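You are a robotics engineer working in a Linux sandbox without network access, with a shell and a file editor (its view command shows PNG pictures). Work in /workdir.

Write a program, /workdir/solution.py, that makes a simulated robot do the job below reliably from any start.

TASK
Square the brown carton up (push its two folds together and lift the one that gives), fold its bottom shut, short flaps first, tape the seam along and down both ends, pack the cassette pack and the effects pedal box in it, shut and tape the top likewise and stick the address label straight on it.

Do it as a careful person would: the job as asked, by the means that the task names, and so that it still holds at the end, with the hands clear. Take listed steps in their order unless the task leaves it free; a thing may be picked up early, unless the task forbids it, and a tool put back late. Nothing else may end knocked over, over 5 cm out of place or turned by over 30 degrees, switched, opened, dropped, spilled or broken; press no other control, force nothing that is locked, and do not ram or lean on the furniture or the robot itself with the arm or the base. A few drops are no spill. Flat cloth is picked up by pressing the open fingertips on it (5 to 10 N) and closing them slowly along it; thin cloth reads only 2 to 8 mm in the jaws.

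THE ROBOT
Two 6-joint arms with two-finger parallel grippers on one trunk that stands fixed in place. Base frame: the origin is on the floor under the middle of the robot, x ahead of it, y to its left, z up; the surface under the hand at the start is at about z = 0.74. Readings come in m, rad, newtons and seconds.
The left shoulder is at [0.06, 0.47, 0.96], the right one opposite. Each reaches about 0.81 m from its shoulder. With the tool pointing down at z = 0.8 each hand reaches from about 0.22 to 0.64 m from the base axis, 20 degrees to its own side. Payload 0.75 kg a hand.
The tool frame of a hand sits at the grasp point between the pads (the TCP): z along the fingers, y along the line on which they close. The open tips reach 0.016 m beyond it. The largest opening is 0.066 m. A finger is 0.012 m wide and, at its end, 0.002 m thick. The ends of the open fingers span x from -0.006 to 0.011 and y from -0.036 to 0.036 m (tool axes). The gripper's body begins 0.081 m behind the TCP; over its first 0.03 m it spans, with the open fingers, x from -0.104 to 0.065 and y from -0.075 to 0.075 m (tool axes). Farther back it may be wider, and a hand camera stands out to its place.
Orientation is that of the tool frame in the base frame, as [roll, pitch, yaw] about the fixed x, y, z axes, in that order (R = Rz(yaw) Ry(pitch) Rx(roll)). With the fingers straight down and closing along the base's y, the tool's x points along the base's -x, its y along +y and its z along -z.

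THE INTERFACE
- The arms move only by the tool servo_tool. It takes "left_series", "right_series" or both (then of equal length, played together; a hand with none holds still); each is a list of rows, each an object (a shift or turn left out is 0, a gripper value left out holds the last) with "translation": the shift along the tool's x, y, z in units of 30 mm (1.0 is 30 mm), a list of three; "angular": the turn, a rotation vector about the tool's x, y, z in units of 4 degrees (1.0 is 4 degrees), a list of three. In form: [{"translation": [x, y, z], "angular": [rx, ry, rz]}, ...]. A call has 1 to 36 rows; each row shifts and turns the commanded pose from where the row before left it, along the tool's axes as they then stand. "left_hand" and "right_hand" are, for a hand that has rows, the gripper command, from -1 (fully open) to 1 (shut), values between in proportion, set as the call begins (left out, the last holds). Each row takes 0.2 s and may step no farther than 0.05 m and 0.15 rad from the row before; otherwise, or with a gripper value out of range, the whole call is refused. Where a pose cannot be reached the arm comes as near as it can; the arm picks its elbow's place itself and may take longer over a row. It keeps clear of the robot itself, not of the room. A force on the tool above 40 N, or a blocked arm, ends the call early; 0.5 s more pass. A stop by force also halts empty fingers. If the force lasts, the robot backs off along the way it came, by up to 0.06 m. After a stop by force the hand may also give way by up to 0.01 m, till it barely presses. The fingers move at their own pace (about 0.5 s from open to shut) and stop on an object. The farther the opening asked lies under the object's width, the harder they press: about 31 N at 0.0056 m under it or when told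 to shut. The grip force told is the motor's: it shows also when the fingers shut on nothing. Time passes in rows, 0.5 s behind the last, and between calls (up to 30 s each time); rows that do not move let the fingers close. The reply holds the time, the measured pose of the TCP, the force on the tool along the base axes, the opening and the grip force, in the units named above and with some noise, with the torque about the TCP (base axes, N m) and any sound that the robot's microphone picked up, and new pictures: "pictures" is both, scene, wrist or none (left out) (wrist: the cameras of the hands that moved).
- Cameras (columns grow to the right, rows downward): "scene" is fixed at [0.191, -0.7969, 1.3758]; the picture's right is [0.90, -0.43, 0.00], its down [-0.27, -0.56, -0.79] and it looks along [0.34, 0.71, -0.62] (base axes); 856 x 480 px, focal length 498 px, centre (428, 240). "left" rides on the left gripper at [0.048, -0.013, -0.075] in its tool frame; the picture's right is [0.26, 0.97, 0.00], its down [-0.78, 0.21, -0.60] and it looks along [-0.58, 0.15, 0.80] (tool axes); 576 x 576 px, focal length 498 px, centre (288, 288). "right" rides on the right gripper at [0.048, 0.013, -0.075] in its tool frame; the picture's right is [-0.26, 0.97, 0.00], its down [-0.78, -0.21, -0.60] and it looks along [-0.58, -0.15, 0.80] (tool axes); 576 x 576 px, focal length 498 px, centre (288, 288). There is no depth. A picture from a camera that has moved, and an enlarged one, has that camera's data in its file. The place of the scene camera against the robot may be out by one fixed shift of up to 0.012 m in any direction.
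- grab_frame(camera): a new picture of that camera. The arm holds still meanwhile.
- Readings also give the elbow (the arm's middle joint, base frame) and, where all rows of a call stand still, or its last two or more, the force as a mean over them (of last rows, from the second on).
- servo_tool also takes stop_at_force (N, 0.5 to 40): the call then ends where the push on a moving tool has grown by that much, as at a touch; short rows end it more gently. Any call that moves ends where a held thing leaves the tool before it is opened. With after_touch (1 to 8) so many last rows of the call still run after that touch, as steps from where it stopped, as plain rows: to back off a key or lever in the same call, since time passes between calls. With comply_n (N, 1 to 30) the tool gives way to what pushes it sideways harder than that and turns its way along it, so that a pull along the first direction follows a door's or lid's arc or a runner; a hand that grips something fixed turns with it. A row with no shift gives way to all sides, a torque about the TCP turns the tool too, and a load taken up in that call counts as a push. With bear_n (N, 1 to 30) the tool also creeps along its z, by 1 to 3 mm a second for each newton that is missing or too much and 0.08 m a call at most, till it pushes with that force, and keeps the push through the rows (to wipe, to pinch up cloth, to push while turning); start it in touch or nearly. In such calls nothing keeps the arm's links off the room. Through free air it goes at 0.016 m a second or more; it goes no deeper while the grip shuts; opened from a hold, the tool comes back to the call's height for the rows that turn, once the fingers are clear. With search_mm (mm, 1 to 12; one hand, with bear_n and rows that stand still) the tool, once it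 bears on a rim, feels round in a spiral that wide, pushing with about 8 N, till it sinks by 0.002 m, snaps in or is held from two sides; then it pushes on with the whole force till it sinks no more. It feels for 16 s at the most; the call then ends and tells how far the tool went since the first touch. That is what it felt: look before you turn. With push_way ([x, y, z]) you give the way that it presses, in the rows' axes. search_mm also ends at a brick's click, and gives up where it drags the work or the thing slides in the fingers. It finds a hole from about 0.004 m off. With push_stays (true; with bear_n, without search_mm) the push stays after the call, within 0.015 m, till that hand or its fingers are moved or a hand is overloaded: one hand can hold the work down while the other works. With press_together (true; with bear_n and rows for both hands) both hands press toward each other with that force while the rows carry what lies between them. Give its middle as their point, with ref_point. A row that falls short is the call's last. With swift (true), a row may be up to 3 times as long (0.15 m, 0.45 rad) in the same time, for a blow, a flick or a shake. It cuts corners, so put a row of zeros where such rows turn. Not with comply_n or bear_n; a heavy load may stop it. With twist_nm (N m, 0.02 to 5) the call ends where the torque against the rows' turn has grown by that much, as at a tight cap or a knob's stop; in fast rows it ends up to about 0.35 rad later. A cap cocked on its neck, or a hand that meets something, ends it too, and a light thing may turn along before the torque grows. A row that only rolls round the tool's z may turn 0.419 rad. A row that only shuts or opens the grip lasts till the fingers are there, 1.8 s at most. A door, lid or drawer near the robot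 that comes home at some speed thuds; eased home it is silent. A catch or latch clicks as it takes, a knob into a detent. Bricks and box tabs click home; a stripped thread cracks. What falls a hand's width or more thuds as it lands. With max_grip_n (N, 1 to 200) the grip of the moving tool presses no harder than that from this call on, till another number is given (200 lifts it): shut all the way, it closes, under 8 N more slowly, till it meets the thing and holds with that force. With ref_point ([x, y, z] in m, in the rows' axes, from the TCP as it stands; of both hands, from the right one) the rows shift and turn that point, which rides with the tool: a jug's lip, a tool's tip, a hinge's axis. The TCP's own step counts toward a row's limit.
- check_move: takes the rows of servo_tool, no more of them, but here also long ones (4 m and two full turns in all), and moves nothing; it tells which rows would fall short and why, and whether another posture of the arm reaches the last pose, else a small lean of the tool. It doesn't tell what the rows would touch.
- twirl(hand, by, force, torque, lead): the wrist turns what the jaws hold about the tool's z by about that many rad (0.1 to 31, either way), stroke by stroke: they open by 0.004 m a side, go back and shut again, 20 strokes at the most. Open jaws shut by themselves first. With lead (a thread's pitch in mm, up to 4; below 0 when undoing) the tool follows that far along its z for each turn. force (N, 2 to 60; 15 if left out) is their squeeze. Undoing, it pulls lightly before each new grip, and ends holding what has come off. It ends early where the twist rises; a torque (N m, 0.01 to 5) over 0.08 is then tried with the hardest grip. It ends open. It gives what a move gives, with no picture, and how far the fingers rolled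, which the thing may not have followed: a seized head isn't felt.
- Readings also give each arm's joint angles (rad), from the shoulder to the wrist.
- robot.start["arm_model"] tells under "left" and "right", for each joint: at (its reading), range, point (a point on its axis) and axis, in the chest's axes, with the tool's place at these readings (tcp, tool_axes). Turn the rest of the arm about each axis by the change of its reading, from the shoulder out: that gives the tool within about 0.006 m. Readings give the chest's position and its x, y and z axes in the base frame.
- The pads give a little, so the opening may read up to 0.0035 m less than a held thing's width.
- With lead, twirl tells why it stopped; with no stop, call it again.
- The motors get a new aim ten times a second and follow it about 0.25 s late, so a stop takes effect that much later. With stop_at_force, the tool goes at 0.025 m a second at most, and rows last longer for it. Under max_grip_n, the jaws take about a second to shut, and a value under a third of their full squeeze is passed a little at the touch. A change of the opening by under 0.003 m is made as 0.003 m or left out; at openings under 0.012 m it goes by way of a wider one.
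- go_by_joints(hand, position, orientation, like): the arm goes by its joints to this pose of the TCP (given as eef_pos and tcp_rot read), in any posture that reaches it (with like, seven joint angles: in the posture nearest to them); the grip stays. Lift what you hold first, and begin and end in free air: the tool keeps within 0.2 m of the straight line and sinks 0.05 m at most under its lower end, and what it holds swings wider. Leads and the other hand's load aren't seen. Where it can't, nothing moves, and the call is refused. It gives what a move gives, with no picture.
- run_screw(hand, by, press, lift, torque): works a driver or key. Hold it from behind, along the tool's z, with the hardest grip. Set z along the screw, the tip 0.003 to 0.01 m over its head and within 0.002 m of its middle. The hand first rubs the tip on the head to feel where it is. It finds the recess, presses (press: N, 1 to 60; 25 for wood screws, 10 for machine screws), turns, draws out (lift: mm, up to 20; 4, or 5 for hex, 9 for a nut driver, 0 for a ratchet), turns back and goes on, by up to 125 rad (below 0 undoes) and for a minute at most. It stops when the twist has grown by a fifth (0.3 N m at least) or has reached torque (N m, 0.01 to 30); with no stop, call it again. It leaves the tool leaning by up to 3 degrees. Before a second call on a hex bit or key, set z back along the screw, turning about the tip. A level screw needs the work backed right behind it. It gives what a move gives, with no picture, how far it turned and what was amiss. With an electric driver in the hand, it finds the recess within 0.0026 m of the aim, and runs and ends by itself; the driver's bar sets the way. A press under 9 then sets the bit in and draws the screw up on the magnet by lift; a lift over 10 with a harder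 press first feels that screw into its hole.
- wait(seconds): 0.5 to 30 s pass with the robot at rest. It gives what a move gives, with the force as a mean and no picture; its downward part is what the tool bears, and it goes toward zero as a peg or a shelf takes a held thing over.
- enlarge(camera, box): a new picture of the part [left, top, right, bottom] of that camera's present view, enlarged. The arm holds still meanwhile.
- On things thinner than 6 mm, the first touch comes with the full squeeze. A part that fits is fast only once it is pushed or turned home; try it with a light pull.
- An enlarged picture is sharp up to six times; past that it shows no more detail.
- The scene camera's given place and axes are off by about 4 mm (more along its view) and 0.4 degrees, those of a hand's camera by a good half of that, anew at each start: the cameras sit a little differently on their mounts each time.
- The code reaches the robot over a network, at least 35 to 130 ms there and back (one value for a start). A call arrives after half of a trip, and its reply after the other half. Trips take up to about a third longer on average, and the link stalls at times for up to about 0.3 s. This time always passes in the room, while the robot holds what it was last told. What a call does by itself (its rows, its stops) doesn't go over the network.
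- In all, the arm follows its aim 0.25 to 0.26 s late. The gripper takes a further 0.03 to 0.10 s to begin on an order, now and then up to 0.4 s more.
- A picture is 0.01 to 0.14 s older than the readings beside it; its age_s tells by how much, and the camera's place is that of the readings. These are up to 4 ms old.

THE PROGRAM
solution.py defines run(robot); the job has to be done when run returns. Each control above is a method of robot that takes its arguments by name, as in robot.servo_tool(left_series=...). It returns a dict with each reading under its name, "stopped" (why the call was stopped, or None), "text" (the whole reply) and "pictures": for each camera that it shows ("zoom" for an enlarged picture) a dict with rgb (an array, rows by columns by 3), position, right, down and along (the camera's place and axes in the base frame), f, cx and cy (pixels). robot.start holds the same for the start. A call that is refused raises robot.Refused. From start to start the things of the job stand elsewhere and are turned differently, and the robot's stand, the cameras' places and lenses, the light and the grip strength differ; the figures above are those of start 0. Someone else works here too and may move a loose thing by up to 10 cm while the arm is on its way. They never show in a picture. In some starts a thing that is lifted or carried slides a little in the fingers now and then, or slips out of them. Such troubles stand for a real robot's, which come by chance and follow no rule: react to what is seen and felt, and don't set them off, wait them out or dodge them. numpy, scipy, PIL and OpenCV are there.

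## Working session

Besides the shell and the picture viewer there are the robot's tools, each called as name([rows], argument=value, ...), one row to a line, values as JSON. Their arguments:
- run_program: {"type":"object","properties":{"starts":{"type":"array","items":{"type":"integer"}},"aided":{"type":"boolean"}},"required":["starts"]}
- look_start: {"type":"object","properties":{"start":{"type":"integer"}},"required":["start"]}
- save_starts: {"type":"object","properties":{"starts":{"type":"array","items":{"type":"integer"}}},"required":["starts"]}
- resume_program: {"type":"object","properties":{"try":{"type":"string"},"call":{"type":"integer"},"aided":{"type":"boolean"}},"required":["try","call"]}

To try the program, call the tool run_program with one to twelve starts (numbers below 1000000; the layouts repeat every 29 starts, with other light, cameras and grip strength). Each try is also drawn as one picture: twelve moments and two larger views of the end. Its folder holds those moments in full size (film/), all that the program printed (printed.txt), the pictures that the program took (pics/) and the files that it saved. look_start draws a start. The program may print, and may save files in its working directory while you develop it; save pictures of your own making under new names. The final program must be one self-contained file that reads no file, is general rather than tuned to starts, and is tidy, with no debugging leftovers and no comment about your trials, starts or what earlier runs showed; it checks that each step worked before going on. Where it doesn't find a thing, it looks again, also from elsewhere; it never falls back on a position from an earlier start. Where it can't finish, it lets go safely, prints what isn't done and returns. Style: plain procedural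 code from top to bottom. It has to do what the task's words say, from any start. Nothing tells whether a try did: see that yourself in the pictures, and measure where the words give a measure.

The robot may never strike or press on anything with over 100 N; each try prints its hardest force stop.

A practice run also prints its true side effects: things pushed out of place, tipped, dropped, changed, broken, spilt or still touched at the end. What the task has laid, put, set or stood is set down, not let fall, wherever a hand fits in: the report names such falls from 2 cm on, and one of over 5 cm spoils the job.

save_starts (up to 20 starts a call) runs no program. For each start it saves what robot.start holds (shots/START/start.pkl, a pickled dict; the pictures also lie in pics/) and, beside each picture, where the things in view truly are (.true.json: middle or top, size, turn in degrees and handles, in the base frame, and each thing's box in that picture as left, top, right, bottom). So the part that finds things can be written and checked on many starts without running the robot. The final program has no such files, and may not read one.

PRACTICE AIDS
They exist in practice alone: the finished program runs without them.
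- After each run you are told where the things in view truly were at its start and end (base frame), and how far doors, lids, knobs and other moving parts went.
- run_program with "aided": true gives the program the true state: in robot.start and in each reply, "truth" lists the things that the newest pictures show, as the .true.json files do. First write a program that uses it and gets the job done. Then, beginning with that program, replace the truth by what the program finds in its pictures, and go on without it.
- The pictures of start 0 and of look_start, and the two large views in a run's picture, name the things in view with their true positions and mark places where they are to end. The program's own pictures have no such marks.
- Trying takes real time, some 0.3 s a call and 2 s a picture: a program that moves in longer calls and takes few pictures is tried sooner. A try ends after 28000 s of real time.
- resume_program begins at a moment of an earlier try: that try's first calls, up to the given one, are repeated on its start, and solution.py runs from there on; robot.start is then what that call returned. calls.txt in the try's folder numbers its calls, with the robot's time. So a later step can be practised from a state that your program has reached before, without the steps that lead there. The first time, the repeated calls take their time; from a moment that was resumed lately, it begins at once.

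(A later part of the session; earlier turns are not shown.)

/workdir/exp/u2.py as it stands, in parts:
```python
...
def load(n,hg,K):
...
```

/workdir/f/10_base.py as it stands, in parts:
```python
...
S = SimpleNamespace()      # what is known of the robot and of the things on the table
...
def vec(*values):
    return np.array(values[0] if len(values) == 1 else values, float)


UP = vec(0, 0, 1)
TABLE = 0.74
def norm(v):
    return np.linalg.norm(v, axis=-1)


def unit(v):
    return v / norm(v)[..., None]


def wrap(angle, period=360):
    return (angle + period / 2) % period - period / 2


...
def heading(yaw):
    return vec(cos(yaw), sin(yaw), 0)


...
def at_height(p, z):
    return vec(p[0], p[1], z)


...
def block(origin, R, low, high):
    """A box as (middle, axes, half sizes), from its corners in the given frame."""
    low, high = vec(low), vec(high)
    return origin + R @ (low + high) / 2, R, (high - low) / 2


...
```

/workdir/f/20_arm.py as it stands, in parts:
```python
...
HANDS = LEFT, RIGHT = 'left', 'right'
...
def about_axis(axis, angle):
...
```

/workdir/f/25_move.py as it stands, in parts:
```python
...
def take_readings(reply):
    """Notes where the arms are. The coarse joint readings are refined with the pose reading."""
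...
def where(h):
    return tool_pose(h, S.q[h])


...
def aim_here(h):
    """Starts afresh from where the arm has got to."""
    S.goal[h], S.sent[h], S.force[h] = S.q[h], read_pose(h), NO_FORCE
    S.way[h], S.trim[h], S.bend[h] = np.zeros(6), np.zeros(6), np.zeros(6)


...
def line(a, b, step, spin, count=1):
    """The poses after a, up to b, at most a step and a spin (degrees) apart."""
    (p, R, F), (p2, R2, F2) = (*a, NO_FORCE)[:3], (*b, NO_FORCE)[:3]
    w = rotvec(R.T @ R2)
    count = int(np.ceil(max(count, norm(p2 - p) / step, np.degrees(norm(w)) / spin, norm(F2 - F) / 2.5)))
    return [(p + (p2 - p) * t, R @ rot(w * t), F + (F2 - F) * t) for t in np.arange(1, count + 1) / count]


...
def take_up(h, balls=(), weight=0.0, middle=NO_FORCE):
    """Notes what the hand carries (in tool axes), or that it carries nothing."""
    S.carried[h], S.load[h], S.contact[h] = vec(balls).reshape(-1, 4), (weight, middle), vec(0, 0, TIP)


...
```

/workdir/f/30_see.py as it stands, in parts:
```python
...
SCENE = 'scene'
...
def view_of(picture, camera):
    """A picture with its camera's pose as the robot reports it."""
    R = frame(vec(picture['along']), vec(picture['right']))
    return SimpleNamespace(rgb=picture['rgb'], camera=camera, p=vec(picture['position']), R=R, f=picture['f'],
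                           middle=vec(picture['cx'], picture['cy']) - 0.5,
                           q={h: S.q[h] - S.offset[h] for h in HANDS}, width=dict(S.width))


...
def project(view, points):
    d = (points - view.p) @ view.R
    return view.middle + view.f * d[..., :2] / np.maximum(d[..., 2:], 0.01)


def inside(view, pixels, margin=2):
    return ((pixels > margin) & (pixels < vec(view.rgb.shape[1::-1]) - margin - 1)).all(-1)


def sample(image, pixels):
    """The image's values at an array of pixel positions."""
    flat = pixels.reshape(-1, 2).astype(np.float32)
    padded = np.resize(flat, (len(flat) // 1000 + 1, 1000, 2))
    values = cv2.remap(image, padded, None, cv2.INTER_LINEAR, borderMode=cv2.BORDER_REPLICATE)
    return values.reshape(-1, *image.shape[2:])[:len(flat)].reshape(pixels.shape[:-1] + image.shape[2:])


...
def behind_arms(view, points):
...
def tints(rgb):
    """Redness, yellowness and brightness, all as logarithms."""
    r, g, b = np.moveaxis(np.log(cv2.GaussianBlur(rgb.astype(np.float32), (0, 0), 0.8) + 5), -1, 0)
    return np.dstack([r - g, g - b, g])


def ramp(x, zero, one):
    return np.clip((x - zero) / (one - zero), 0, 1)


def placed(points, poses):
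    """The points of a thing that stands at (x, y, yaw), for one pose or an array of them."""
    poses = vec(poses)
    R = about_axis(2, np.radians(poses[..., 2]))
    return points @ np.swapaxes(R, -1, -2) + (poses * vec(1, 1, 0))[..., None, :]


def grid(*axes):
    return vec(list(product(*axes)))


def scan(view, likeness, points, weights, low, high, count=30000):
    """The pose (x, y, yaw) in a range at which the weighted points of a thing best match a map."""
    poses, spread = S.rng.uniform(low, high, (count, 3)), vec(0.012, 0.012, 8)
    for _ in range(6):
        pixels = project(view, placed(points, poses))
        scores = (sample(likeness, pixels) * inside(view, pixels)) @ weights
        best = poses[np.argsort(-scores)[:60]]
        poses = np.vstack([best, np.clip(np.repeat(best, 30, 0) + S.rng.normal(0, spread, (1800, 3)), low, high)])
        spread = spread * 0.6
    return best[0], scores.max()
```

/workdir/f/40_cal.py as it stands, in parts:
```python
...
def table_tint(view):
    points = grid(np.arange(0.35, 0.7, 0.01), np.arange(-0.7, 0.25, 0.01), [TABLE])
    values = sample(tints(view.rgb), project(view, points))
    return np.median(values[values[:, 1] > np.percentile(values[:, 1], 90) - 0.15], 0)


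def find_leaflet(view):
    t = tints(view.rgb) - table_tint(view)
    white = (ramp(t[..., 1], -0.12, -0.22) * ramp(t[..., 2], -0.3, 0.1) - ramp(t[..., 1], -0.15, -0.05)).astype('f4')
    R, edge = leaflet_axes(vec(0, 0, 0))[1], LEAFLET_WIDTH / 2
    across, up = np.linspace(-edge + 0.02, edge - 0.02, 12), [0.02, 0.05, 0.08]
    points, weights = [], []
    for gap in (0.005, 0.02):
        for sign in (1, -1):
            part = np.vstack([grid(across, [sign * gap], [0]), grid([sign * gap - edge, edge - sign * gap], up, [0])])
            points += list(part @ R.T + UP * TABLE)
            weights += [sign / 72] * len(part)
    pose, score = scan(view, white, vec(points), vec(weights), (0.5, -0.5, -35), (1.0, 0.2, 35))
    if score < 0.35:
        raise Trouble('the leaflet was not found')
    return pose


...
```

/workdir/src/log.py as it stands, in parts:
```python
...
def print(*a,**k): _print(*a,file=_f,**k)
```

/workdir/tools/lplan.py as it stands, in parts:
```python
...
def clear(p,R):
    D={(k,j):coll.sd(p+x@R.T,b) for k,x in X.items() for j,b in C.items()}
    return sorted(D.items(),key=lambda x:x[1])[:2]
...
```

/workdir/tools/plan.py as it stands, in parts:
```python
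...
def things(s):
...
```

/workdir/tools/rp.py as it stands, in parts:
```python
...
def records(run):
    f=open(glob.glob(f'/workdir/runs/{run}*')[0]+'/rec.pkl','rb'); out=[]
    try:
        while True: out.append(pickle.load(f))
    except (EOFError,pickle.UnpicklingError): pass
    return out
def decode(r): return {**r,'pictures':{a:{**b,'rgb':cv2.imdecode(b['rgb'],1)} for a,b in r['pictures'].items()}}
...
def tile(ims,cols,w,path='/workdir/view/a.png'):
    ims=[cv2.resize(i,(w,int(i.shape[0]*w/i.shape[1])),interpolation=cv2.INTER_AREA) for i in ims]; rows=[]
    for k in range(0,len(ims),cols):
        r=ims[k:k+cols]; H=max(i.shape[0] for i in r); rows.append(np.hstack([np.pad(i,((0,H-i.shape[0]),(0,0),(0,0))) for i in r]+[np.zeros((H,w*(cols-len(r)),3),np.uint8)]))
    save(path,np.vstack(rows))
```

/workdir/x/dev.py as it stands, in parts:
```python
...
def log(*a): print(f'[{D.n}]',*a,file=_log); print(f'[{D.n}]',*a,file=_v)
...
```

```bash
cd /workdir; cat > /tmp/v.py <<'E'
exec(open('/workdir/tools/rp.py').read())
r=records('094_start9'); ims=[decode(x[3])['pictures'] for x in r if x[0]=='reply' and x[1]>117 and x[3]['pictures']]
tile([list(p.values())[0]['rgb'] for p in ims[1:]],4,480)
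E
python3 /tmp/v.py
```

```text
(no output)
```

View /workdir/view/a.png

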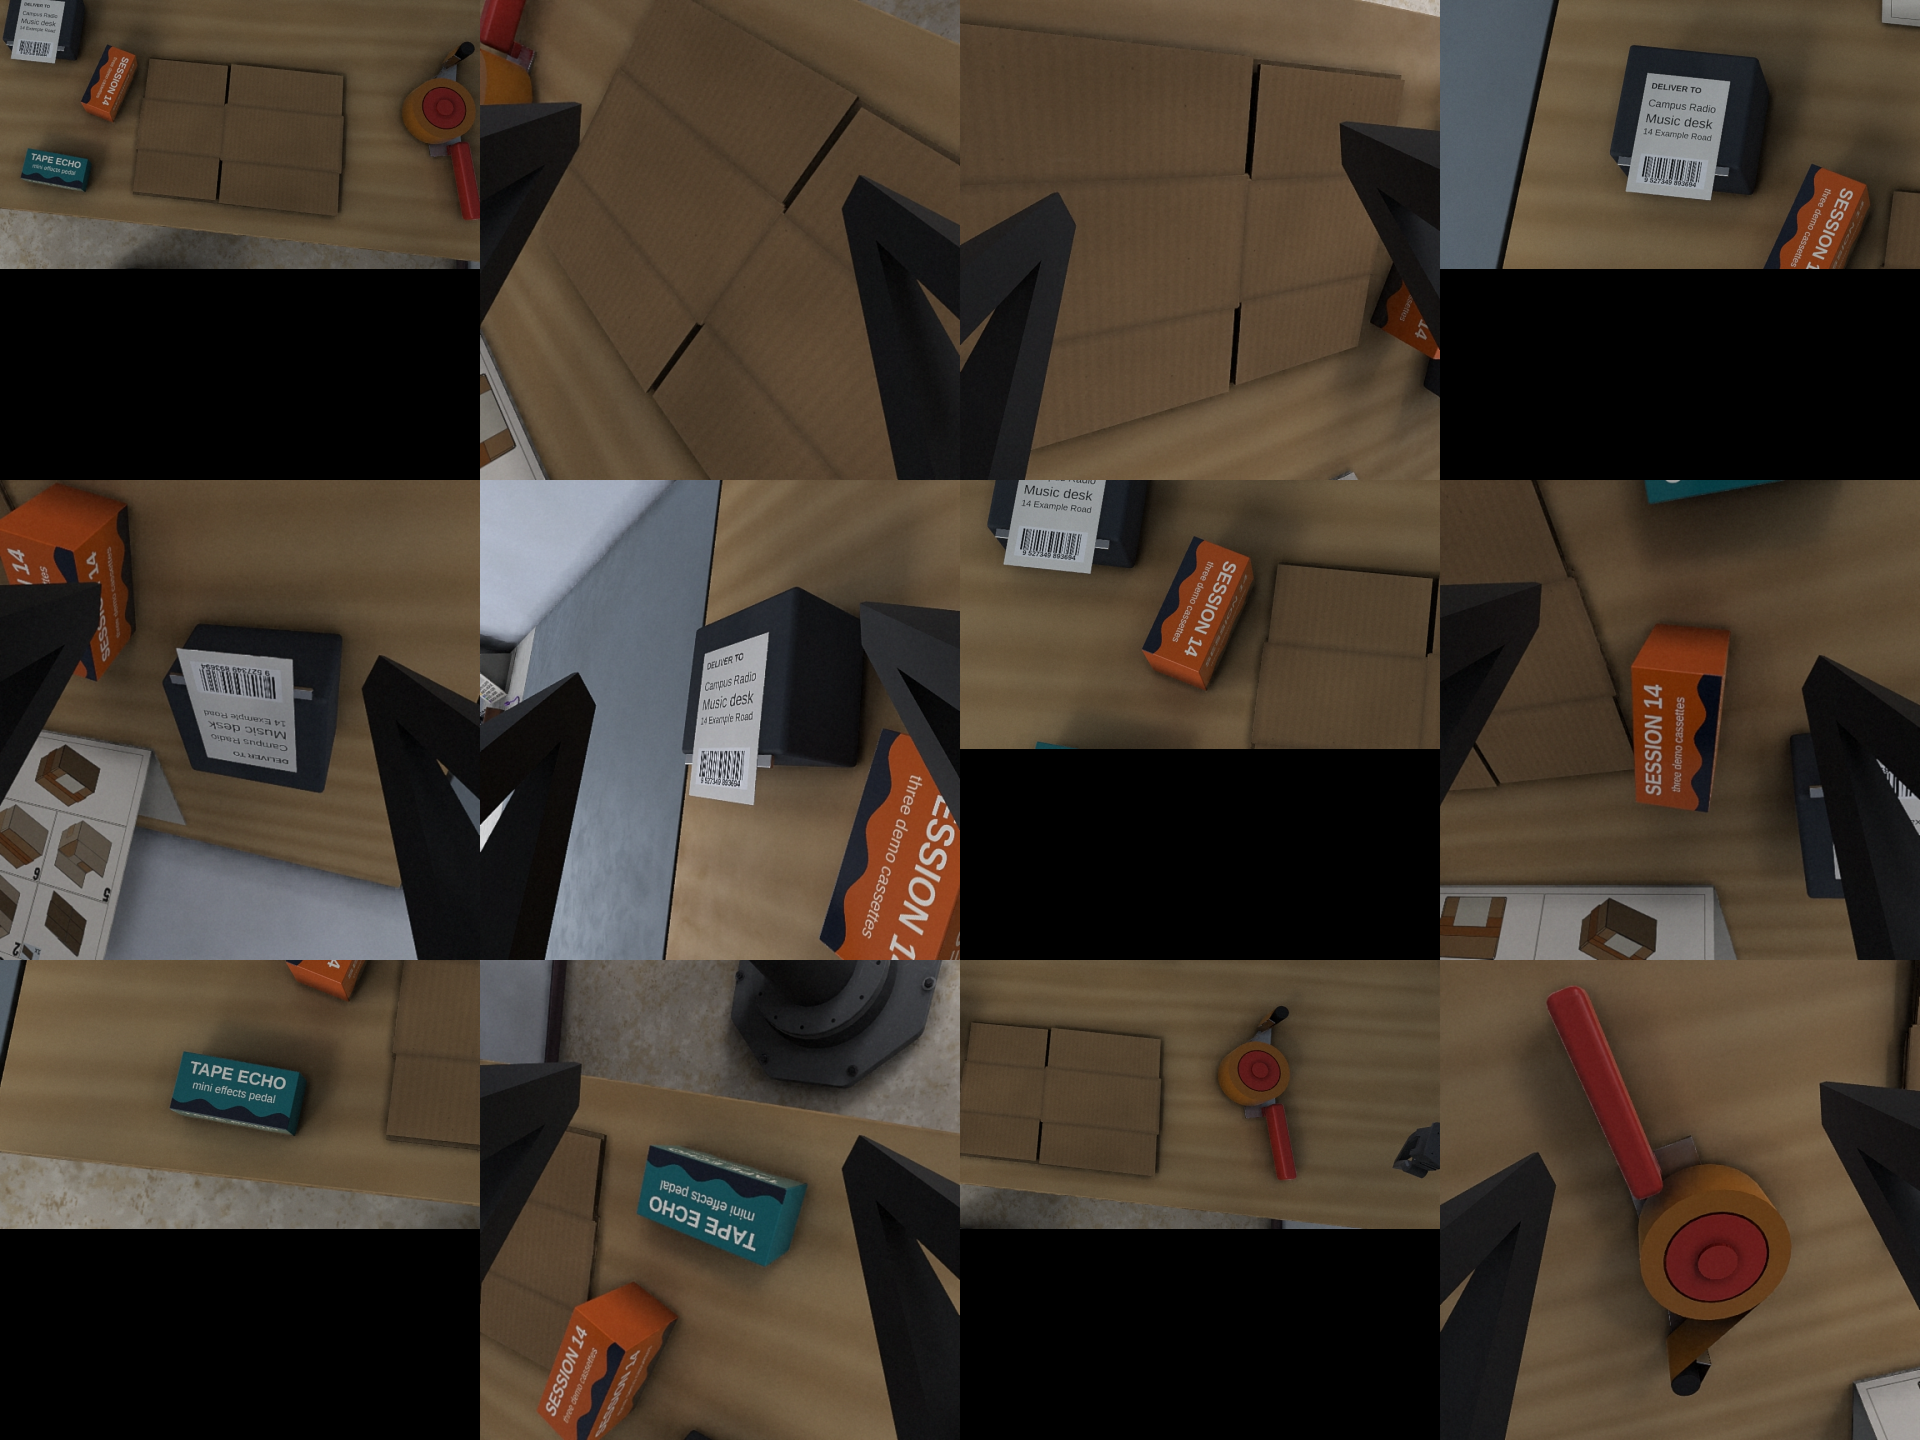

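```bash
cd /workdir; cat >> f/30_see.py <<'E'
# ---------------------------------------------------------------- fitting shapes to edges
# A shape is a function from a list of numbers to (faces, lines): the parallelograms that
# can hide something, and the lines along which the picture should show an edge.

def face(corner, a, b):
    return vec(corner, corner + a, corner + a + b, corner + b)


def faces_of(box):
    middle, R, half = box
    e = 2 * (R * half).T
    low = middle - e.sum(0) / 2
    return vec([face(low + k * e[i], e[i - 1], e[i - 2]) for i in range(3) for k in (0, 1)])


def outline(loops):
    return np.stack([loops, np.roll(loops, -1, -2)], -2).reshape(-1, 2, 3)


def behind_faces(eye, points, faces):
    a, b = faces[:, 1] - faces[:, 0], faces[:, 3] - faces[:, 0]
    local = np.linalg.inv(np.stack([a, b, unit(np.cross(a, b))], -1))
    start = np.einsum('fij,fj->fi', local, eye - faces[:, 0])
    end = np.einsum('fij,nfj->nfi', local, points[:, None] - faces[:, 0])
    crosses = (start[:, 2] * end[..., 2] < 0) & (np.abs(end[..., 2]) > 0.001)
    share = start[:, 2] / np.where(crosses, start[:, 2] - end[..., 2], 1)
    hit = start[:, :2] + share[..., None] * (end - start)[..., :2]
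    return (crosses & (np.abs(hit - 0.5) < 0.495).all(-1)).any(1)


def visible(view, points, faces, name):
    others = [faces_of(box) for other, boxes in S.things.items() if other not in (name, 'unseen') for box in boxes]
    return (inside(view, project(view, points), 4) & ((points - view.p) @ view.R[:, 2] > 0.03)
            & ~behind_arms(view, points) & ~behind_faces(view.p, points, np.vstack([faces, *others])))


def cut_up(shape, x):
    """A function that gives the ends of the shape's lines, cut into short pieces."""
    lines = shape(x)[1]
    single = np.unique(np.round(lines.mean(1) * 2000 + 0.123), axis=0, return_index=True)[1]
    counts = np.maximum(np.round(norm(lines[single, 1] - lines[single, 0]) / 0.014), 1).astype(int)
    index = np.repeat(single, counts)
    shares = np.vstack([(np.arange(n)[:, None] + vec(0, 1)) / n for n in counts])[..., None]
    return lambda y: (lambda ends: ends[:, :1] + shares * (ends[:, 1:] - ends[:, :1]))(shape(y)[1][index])


def edge_profiles(view, ends, reach):
    """How much of an edge the picture shows at each pixel across each piece, from 0 to 1."""
    if not hasattr(view, 'levels'):
        view.levels = np.log(cv2.GaussianBlur(view.rgb.astype('f4'), (0, 0), 0.7) + 10)
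    a, b = np.moveaxis(project(view, ends), 1, 0)
    normals = unit((b - a)[:, ::-1] * vec(1, -1) + 1e-9)
    along = a[:, None] + np.linspace(0.05, 0.95, 8)[:, None] * (b - a)[:, None]
    across = np.arange(-reach - 1, reach + 2)[:, None] * normals[:, None]
    levels = sample(view.levels, along[:, None] + across[:, :, None]).mean(2)
    steps = levels[:, 2:] - levels[:, :-2]
    steps = norm(steps) + 2 * norm(steps - steps.mean(-1, keepdims=True))
    return steps / (steps + 0.12), normals, np.minimum(norm(b - a) / 8, 1)


def fit(views, shape, guess, spread, name, rounds=(1, 0.5, 0.2, 0.08)):
    """The numbers near the guess with which the shape's lines lie best on the pictures' edges.

    Also gives the score of the fit, and the share of the visible lines that lie on an edge.
    """
    guess, spread = vec(guess), vec(spread)
    x, pieces = guess, cut_up(shape, guess)
    for scale in rounds:
        ends = pieces(x)
        moved = vec([pieces(x + step).mean(1) for step in np.diag(spread * 0.01)])
        tables, slopes, hits = [], [], []
        for view in views:
            seen = visible(view, ends.mean(1), shape(x)[0], name)
            if seen.any():
                profiles, normals, weights = edge_profiles(view, ends[seen], 60)
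                shifts = project(view, moved[:, seen]) - project(view, ends[seen].mean(1))
                slopes.append((shifts * normals).sum(-1) * 100)
                profiles = profiles - cv2.blur(profiles, (25, 1))
                slop = max(0.0008, 0.004 * scale) * view.f / norm(ends.mean((0, 1)) - view.p)
                tables.append(weights[:, None] * cv2.GaussianBlur(
                    cv2.dilate(profiles, np.ones((1, 1 + 2 * int(slop)))), (0, 0), max(0.7, slop / 2), sigmaY=0.01))
                hits.append(profiles[:, 57:64].max(1) > 0.1)
        if sum(map(len, tables)) < 12:
            return guess, 0, 0
        table, slope = np.vstack(tables), np.hstack(slopes)
        table[:, [0, -1]] = 0
        steps = S.rng.normal(0, scale, (1500, len(x))) * S.rng.uniform(0, 1.3, (1500, 1))
        for k in range(6):
            columns = np.clip(np.round(steps @ slope) + 60, 0, 120).astype(int)
            scores = table[np.arange(len(table)), columns].sum(1)
            order = np.argsort(0.25 * (((x - guess) / spread + steps) ** 2).sum(1) - scores)[:20]
            best, score = steps[order], scores[order[0]]
            change = S.rng.normal(0, scale * 0.5 * 0.65 ** k, (500, len(x))) * (S.rng.random((500, len(x))) < 0.6)
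            steps = np.vstack([best, np.repeat(best, 25, 0) + change])
        x = x + best[0] * spread
    return x, score, np.concatenate(hits).mean()


def best_fit(views, shape, guesses, spread, name):
    rough = [fit(views, shape, guess, spread, name, (1, 0.3)) for guess in guesses] if len(guesses) > 1 else []
    starts = [x for x, _, _ in sorted(rough, key=lambda found: -found[1])[:3]] or guesses
    return max((fit(views, shape, x, spread, name) for x in starts), key=lambda found: found[1])


E
cat > f/50_find.py <<'E'
# ---------------------------------------------------------------- the things on the table
# A thing that stands on the table has the pose (x, y, yaw).

CARTON, CASSETTE, PEDAL, LABEL, GUN = 'carton', 'cassette pack', 'effects pedal box', 'label', 'tape gun'
GOODS = {PEDAL: vec(0.105, 0.052, 0.048), CASSETTE: vec(0.112, 0.054, 0.070)}
LABEL_LENGTH, LABEL_WIDTH, FEEDER_TOP = 0.114, 0.076, 0.815
LONG, SHORT, FLAP = 0.21, 0.15, 0.075                  # the carton's walls and flaps
ROLL, ROLLER, ROLLER_RADIUS = vec(0.0365, 0.01, 0), vec(0.1415, -0.051, 0), 0.0115
HANDLE = vec(-0.153, -0.03, -0.014), vec(-0.023, -0.004, 0.014)
GUN_HEIGHT = 0.769


def axes_of(pose, z=TABLE):
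    return at_height(pose, z), about_axis(2, np.radians(pose[2]))


def boxes_of(name, pose):
    """The boxes that the arms keep clear of. The label points to its free end."""
    if name in GOODS:
        corners = [(GOODS[name] * vec(-0.5, -0.5, 0), GOODS[name] * vec(0.5, 0.5, 1))]
    elif name == LABEL:
        corners = [((-0.087, -0.061, 0), (0.035, 0.061, 0.073))]
    elif name == GUN:
        return gun_boxes(*axes_of(pose, GUN_HEIGHT))
    else:
        corners = [((-LONG / 2, -0.126, 0), (LONG / 2 + SHORT, 0.126, 0.009))]
    return [block(*axes_of(pose), low, high) for low, high in corners]


def gun_boxes(p, R):
    return [block(p, R, *corners) for corners in (HANDLE, ((-0.02, -0.05, -0.028), (0.085, 0.06, 0.028)),
                                                  ((0.085, -0.063, -0.028), (0.153, -0.005, 0.028)))]


def circle(middle, radius, count):
    return middle + radius * vec([heading(a) for a in np.arange(count) * 360 / count])


def gun_model():
    handle = faces_of(block(np.zeros(3), np.eye(3), HANDLE[0] + 0.002, HANDLE[1] - 0.002))
    faces, lines = [handle], [outline(handle), outline(circle(ROLL + UP * 0.025, 0.038, 16))]
    for middle, radius, half, count in ((ROLL, 0.053, 0.024, 24), (ROLLER, ROLLER_RADIUS, 0.026, 8)):
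        rim = circle(middle - UP * half, radius, count)
        lines += [outline(rim), outline(rim + 2 * half * UP)]
        faces.append([face(a, b - a, 2 * half * UP) for a, b in outline(rim)])
    return np.vstack(faces), np.vstack(lines)


def flat_model():
    """The upper layer of the flat carton: fold A is at -x, and fold C, which gives, at +x."""
    a, slot, c = -LONG / 2, SHORT - LONG / 2, LONG / 2 + SHORT
    lines = [[(a - 0.001, -0.047, 0.008), (a - 0.001, 0.047, 0.008)], [(c + 0.001, -0.05, 0.011), (c + 0.001, 0.05, 0.011)]]
    for side, (start, end, hinge, low, high) in product((1, -1), ((a + 0.003, slot - 0.003, 0.047, 0.008, 0.012),
                                                                  (slot + 0.002, c - 0.002, 0.0505, 0.015, 0.011))):
        flap = face(vec(start, side * hinge, low), vec(end - start, 0, high - low), vec(0, side * FLAP, 0))
        lines += list(outline(flap)[1:])
    return face(vec(a, -0.125, 0), vec(c - a, 0, 0), vec(0, 0.25, 0))[None] + UP * TABLE, vec(lines) + UP * TABLE


def model_of(name):
    """The faces and lines of a thing that stands at (0, 0, 0)."""
    if name == GUN:
        return [part + UP * GUN_HEIGHT for part in gun_model()]
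    if name == CARTON:
        return flat_model()
    if name == LABEL:
        faces = face(vec(-LABEL_LENGTH / 2, -LABEL_WIDTH / 2, FEEDER_TOP), vec(LABEL_LENGTH, 0, 0),
                     vec(0, LABEL_WIDTH, 0))[None]
    else:
        faces = faces_of(boxes_of(name, np.zeros(3))[0])
    return faces, outline(faces)


def shape_of(name):
    faces, lines = model_of(name)
    return lambda pose: (placed(faces, pose), placed(lines, pose))


def colour_maps(view):
    t = tints(view.rgb) - table_tint(view)
    red, yellow, bright = np.moveaxis(t, -1, 0)
    pixel = view.f / max(norm(view.p - vec(0.5, -0.1, TABLE)), 0.35)
    dips = cv2.morphologyEx(bright.astype('f4'), cv2.MORPH_BLACKHAT, np.ones((2 * int(0.006 * pixel) + 1,) * 2))
    brown = cv2.GaussianBlur(ramp(np.abs(red), 0.25, 0.12) * ramp(np.abs(yellow), 0.3, 0.15), (0, 0), 0.008 * pixel)
    maps = {'orange': ramp(red, 0.2, 0.32) * ramp(red, 0.8, 0.62) * ramp(yellow, -0.25, -0.12),
            'red': ramp(red, 0.4, 0.6) * ramp(yellow, -0.02, -0.15),
            'teal': ramp(red, -0.42, -0.56),
            'white': ramp(bright, 0.15, 0.4) * ramp(yellow, -0.1, -0.2),
            'dark': ramp(bright, -0.15, -0.4) * ramp(yellow, -0.15, -0.28) * ramp(red, 0.1, -0.05),
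            'brown': brown,
            'slot': 3 * cv2.GaussianBlur(ramp(dips, 0.1, 0.45) * ramp(brown, 0.4, 0.6), (0, 0), 0.004 * pixel)}
    return {colour: values.astype('f4') for colour, values in maps.items()}


def colour_marks(name):
    """Groups of points on and around a thing: (colour, points, weight of the group)."""
    if name in GOODS:
        colour, (a, b, c) = 'teal' if name == PEDAL else 'orange', GOODS[name]
        body = grid(np.linspace(-0.46, 0.46, 6) * a, vec(-0.42, 0, 0.42) * b, TABLE + vec(0.1, 0.5, 0.95) * c)
        return [(colour, body, 1.3), (colour, circle(UP * (TABLE + c / 2), 0.09, 12), -0.7)]
    if name == LABEL:
        around = np.vstack([grid(np.linspace(-0.07, 0.01, 5), (-0.048, 0.048), [FEEDER_TOP]),
                            grid([-0.068], np.linspace(-0.04, 0.04, 6), [FEEDER_TOP])])
        sheet = grid(np.linspace(-0.052, 0.052, 7), np.linspace(-0.034, 0.034, 5), [FEEDER_TOP])
        return [('white', sheet, 0.7), ('dark', around, 0.5), ('white', around, -0.5), ('dark', sheet, -0.3)]
    if name == GUN:
        handle = grid(np.linspace(-0.148, -0.028, 10), (-0.024, -0.01), [GUN_HEIGHT + 0.01])
        top = ROLL + UP * (GUN_HEIGHT + 0.025)
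        return [('red', handle, 0.5), ('red', np.vstack([circle(top, 0.015, 4), circle(top, 0.032, 10)]), 0.5),
                ('red', circle(top, 0.047, 10), -0.4)]
    across, slot = np.r_[np.linspace(0.056, 0.12, 6), -np.linspace(0.056, 0.12, 6)], SHORT - LONG / 2
    beside = np.vstack([grid((slot - 0.02, slot + 0.02), across[::2], [TABLE + 0.012]),
                        grid([slot], (-0.15, -0.025, 0, 0.025, 0.15), [TABLE + 0.012])])
    sheet = grid(np.linspace(-0.09, 0.24, 5), (-0.11, 0, 0.11), [TABLE + 0.012])
    return [('slot', grid([slot], across, [TABLE + 0.012]), 0.8), ('slot', beside, -1), ('brown', sheet, 0.3)]


def spot(view, name, low=(0.2, -0.8, -180), high=(0.8, 0.42, 180)):
    """Searches a picture for a thing by its colours and then by its edges. None if it is not there."""
    if not hasattr(view, 'colours'):
        view.colours = colour_maps(view)
    marks = [(view.colours[colour], points, weight) for colour, points, weight in colour_marks(name)]
    pose, score = scan(view, marks, low, high)
    guesses = [pose]
    if name in GOODS:
        guesses += [pose + vec(0, 0, by) for by in (-25, 25)]
    if name == CARTON:
        guesses.append(vec(*placed(vec([[2 * SHORT - LONG, 0, 0]]), pose)[0, :2], wrap(pose[2] + 180)))
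    pose, _, support = best_fit([view], shape_of(name), guesses, (0.008, 0.008, 6), name)
    S.last = score, support
    return pose if score > 0.35 and support > 0.4 else None


E
python3 - <<'E'
s=open('/workdir/f/30_see.py').read()
a=s.index('def scan('); b=s.index('# ---------------------------------------------------------------- fitting shapes')
s=s[:a]+'''def scan(view, marks, low, high):
    """The pose (x, y, yaw) in a range at which a thing's marks (map, points, weight) score best."""
    count = int(np.clip(np.prod((vec(high) - low) / vec(0.016, 0.016, 12)), 3000, 90000))
    poses, spread = S.rng.uniform(low, high, (count, 3)), vec(0.012, 0.012, 8)

    def score(some):
        pixels = [project(view, placed(points, some)) for _, points, _ in marks]
        return sum(weight * (sample(values, at) * inside(view, at)).mean(1)
                   for (values, _, weight), at in zip(marks, pixels))

    for _ in range(6):
        scores = np.concatenate([score(poses[k:k + 5000]) for k in range(0, len(poses), 5000)])
        best = poses[np.argsort(-scores)[:100]]
        poses = np.vstack([best, np.clip(np.repeat(best, 25, 0) + S.rng.normal(0, spread, (2500, 3)), low, high)])
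        spread = spread * 0.6
    return best[0], scores.max()


'''+s[b:]
open('/workdir/f/30_see.py','w').write(s)
s=open('/workdir/f/40_cal.py').read()
a=s.index('    points, weights = [], []\n'); b=s.index('    if score < 0.35:')
s=s[:a]+'''    marks = []
    for gap, sign in product((0.005, 0.02), (1, -1)):
        part = np.vstack([grid(across, [sign * gap], [0]), grid([sign * gap - edge, edge - sign * gap], up, [0])])
        marks.append((white, part @ R.T + UP * TABLE, sign / 4))
    pose, score = scan(view, marks, (0.5, -0.5, -35), (1.0, 0.2, 35))
'''+s[b:]
s=s.replace('''    values = sample(tints(view.rgb), project(view, points))
''','''    pixels = project(view, points)
    values = sample(tints(view.rgb), pixels[inside(view, pixels)])
''')
open('/workdir/f/40_cal.py','w').write(s)
E
cat >> tools/rp.py <<'E'
TN={'carton':'brown carton','cassette pack':'cassette pack','effects pedal box':'effects pedal box','label':'address label','tape gun':'red tape gun'}
def tpose(T,name):
    t=T.get(TN[name])
    return None if t is None else vec(*t['centre'][:2],t['yaw']-(90 if name==LABEL else 0))
def perr(x,t,name):
    if x is None or t is None: return None
    return vec((x[0]-t[0])*1000,(x[1]-t[1])*1000,wrap(x[2]-t[2],180 if name in GOODS else 360)).round(1)
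def draw(view,shape,x,name,col=(0,255,0),im=None):
    im=np.ascontiguousarray(view.rgb.copy()) if im is None else im; e=cut_up(shape,x)(x); v=visible(view,e.mean(1),shape(x)[0],name)
    for a,b in project(view,e[v]): cv2.line(im,tuple((a*16).astype(int).tolist()),tuple(((a+(b-a)*0.6)*16).astype(int).tolist()),col,1,cv2.LINE_AA,4)
    return im
def start_state(n):
    st=pickle.load(open(f'/workdir/shots/{n}/start.pkl','rb')); vars(S).clear(); S.rng=np.random.default_rng(0)
    for name in 'q width goal sent force way trim bend carried load contact rest'.split(): setattr(S,name,{})
    S.offset={h:np.zeros(6) for h in HANDS}; S.camera_error={c:np.zeros(6) for c in (SCENE,LEFT,RIGHT)}; S.things={'wall':[block(np.zeros(3),np.eye(3),(0.95,-2,0),(2,2,2))]}; S.gap=0.015
    take_readings(st); S.scene=view_of(st['pictures'][SCENE],SCENE)
    for h in HANDS: take_up(h); aim_here(h)
    T={}
    for c in ('left','right','scene'): T.update({t['name']:t for t in json.load(open(f'/workdir/shots/{n}/pics/000_{c}.true.json'))['things']})
    return st,T
E
cat > tools/v1.py <<'E'
exec(open('/workdir/tools/rp.py').read())
ims=[]
for n in map(int,sys.argv[1:]) if sys.argv[1:] else range(29):
    st,T=start_state(n); v=S.scene; out=[]; im=v.rgb.copy(); t0=time.time()
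    for name in (CARTON,CASSETTE,PEDAL,LABEL,GUN):
        x=spot(v,name); out.append(f'{perr(x,tpose(T,name),name)} {S.last[0]:.2f} {S.last[1]:.2f}')
        if x is not None: draw(v,shape_of(name),x,name,im=im)
    print(n,' | '.join(out),round(time.time()-t0)); ims.append(im)
tile(ims[:6],2,856)
E
python3 tools/v1.py
```

```text
0 [3.6 2.5 0.4] 1.71 0.98 | [2.8 1.4 0.2] 0.98 1.00 | [5.5 0.9 0.8] 1.10 0.98 | [ 3.5  4.  -0.9] 1.19 1.00 | None 0.90 0.93 4
1 [-7.  11.5  0. ] 1.48 1.00 | [-7.4  9.3  0.9] 1.00 0.92 | [-8.9 13.6 -2.8] 0.97 1.00 | None 0.85 0.00 | None 0.20 0.00 4
2 [ 0.8 -9.3  0.4] 1.54 1.00 | [ 2.3 -8.8 -1.1] 0.91 0.97 | [-0.1 -8.3  0. ] 1.05 1.00 | [ 0.1 -8.  -1.7] 1.20 1.00 | None 1.00 0.92 5
3 [ 1.6 -4.8 -0.1] 1.52 1.00 | [ 3.3 -3.7  0.7] 1.03 0.96 | [ 2.8 -4.2 -0.5] 1.10 0.95 | [ 3.6 -2.7 -0. ] 1.20 1.00 | None 0.56 0.90 5
4 None 0.97 1.00 | [11.1  1.1 -0.8] 1.05 1.00 | [11.5  4.6  1.6] 0.80 0.96 | [12.6  1.5 -0.8] 1.20 1.00 | [ 9.8 -6.3 -0.4] 0.98 0.98 4
5 [2.7 2.1 0.2] 1.47 1.00 | [1.5 4.2 0.2] 0.96 1.00 | [ 1.3  5.6 -0.2] 0.81 1.00 | [ 4.3  4.7 -0.8] 1.20 1.00 | [ 5.3 -0.4  0.7] 0.85 0.96 4
6 [-5.8  2.1  0.1] 1.50 1.00 | [-2.8  5.3 -4.6] 1.12 1.00 | [-10.3   6.7   6.5] 1.10 1.00 | [-3.7  6.6 -0.8] 1.20 1.00 | None 0.67 0.92 4
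7 [ 0.4 -0.9  0.6] 1.55 1.00 | [3.8 0.9 0.8] 0.88 1.00 | [ 2.   0.2 -1. ] 1.07 1.00 | [ 4.4  0.9 -0.3] 1.20 1.00 | None 0.87 0.93 5
8 [-2.  -0.8  0.5] 1.68 1.00 | [-3.8  0.6 -0.8] 0.58 0.84 | [-4.   0.6 -0.1] 1.03 1.00 | [-3.9 -0.9 -0.7] 1.19 1.00 | [ 1.  -2.9  0.2] 1.00 0.91 5
9 [3.8 0.3 0.6] 1.30 1.00 | [ 4.4 -0.1  1.1] 1.03 0.98 | [ 4.4 -2.8  0.1] 1.00 1.00 | [ 3.9 -0.4  0.1] 1.20 1.00 | [4.  3.2 0.6] 1.00 0.94 4
10 [-2.7  2.2  0.6] 1.53 1.00 | [-0.3  3.3 -0.1] 1.05 1.00 | None 0.29 0.00 | [-0.9  4.4 -0.7] 1.03 1.00 | None 0.99 0.95 4
11 [-1.2  2.3  0.3] 1.66 1.00 | [2.9 5.3 1.4] 0.88 1.00 | [ 1.3  4.9 -0.2] 1.24 1.00 | [ 3.8  7.7 -0.5] 1.18 1.00 | None 0.88 0.94 5
12 [-4.5 -2.5 -0.2] 1.62 0.98 | [-5.6 -3.9 -0.4] 0.96 1.00 | [-2.9 -3.8  3. ] 0.66 1.00 | [-4.5 -3.1 -0.3] 1.19 1.00 | None 0.82 0.92 5
13 [ 2.  -4.1  0. ] 1.50 1.00 | [ 1.  -2.3 -0.5] 0.85 0.96 | [ 3.6 -2.6  0.3] 0.81 0.89 | None 0.80 0.00 | None 0.90 0.97 5
14 [ 2.6 -1.6  0.6] 1.70 1.00 | [ 3.3 -0.1 -0.6] 0.91 0.98 | [4.7 1.7 0.7] 0.84 0.97 | [ 6.7  1.7 -1.8] 1.17 1.00 | None 1.00 0.97 5
15 [ 6.7 -5.6  0.3] 1.53 1.00 | [ 160.4 -621.7  -32.7] 0.50 0.88 | [ 7.3 -3.5 -0.1] 1.11 1.00 | [ 8.7 -0.3 -0.9] 1.20 1.00 | None 1.00 0.95 5
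16 [ 1.8 -1.7 -0.2] 1.58 1.00 | [ 3.   4.1 -1.4] 0.87 1.00 | [-1.3  4.8  0.9] 1.01 0.98 | [2.  2.8 1.1] 1.20 1.00 | None 0.90 0.96 5
17 [4.8 3.6 0.7] 1.65 1.00 | [0.7 4.7 0.8] 1.02 1.00 | [ 0.6  3.  -0.4] 1.03 1.00 | [-242.     4.7   87.4] 1.07 0.92 | None 1.00 0.96 5
18 [13.8 -4.8  0.2] 1.64 1.00 | [15.9  7.8 11.1] 0.69 1.00 | [26.  26.6 27.8] 0.53 0.89 | [18.3 -0.6 -0.4] 0.85 1.00 | None 0.28 0.93 5
19 None 1.62 1.00 | [-1.3 -2.6  0.1] 1.03 1.00 | [ 0.5 -6.7  9.7] 0.83 0.96 | [-0.6 -3.8 -0.3] 1.20 1.00 | None 1.00 0.94 5
20 [ 14.3 -14.   -0.5] 1.31 0.95 | [ 19.  -11.2  -0.6] 1.01 1.00 | [15.9 -9.5  0.2] 1.12 1.00 | [ 199.  -329.1   24.8] 0.92 0.67 | [ 19.  -23.5   0.4] 1.00 1.00 5
21 [ 10.  -10.3   0.1] 1.28 0.97 | [ 7.2 -3.7 -0.2] 1.17 1.00 | [ 8.7 -6.4 -1. ] 1.07 0.89 | [11.  -8.7  0.1] 1.20 1.00 | None 0.59 0.99 4
22 [7.4 5.  0.7] 1.71 1.00 | [ 6.   9.2 -0.7] 0.89 0.97 | [7.1 7.3 3.1] 0.75 1.00 | [5.2 7.4 0.5] 1.20 1.00 | None 1.00 1.00 5
23 None 0.94 1.00 | [-3.1  1.5  1.5] 0.85 0.87 | [-1.9  0.   1.2] 0.95 1.00 | [-0.1  2.8  0.5] 1.18 1.00 | None 1.00 0.93 5
24 [ 76.  -33.5  90. ] 1.02 0.65 | [ 1.1  7.7 -0.3] 0.96 1.00 | [0.3 8.9 2.8] 1.05 1.00 | [-0.5  9.1 -0.3] 1.20 1.00 | None 1.00 0.91 5
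25 [ 4.2 -3.3 -0.3] 1.59 1.00 | [ 5.1 -1.4 -2.2] 1.02 1.00 | [ 3.7 -1.9  1.2] 0.69 1.00 | [ 4.9 -1.2  0.7] 1.20 1.00 | None 0.72 0.93 5
26 [-4.5  1.5 -0.1] 1.33 1.00 | [-3.1  1.8 -0.1] 0.85 1.00 | [-2.3  4.3  0.3] 0.97 1.00 | [-1.4  2.8  0.5] 1.20 1.00 | None 1.00 0.94 5
27 [-1.4  4.8 -0.4] 1.54 1.00 | [ 1.1  5.1 -1.6] 0.91 1.00 | None 0.14 0.00 | [ 0.8  5.  -0.4] 1.20 1.00 | [-2.3  5.3  0.2] 1.00 0.93 5
28 None 1.70 1.00 | [12.4  0.2 -0. ] 1.12 1.00 | [10.9  1.4 -0.1] 1.04 1.00 | [11.9 -1.2 -1.1] 0.94 1.00 | None 0.48 0.84 5
```

```bash
cd /workdir; python3 tools/v1.py 15 17 18 20 24 1 >/dev/null
```

```text
(no output)
```

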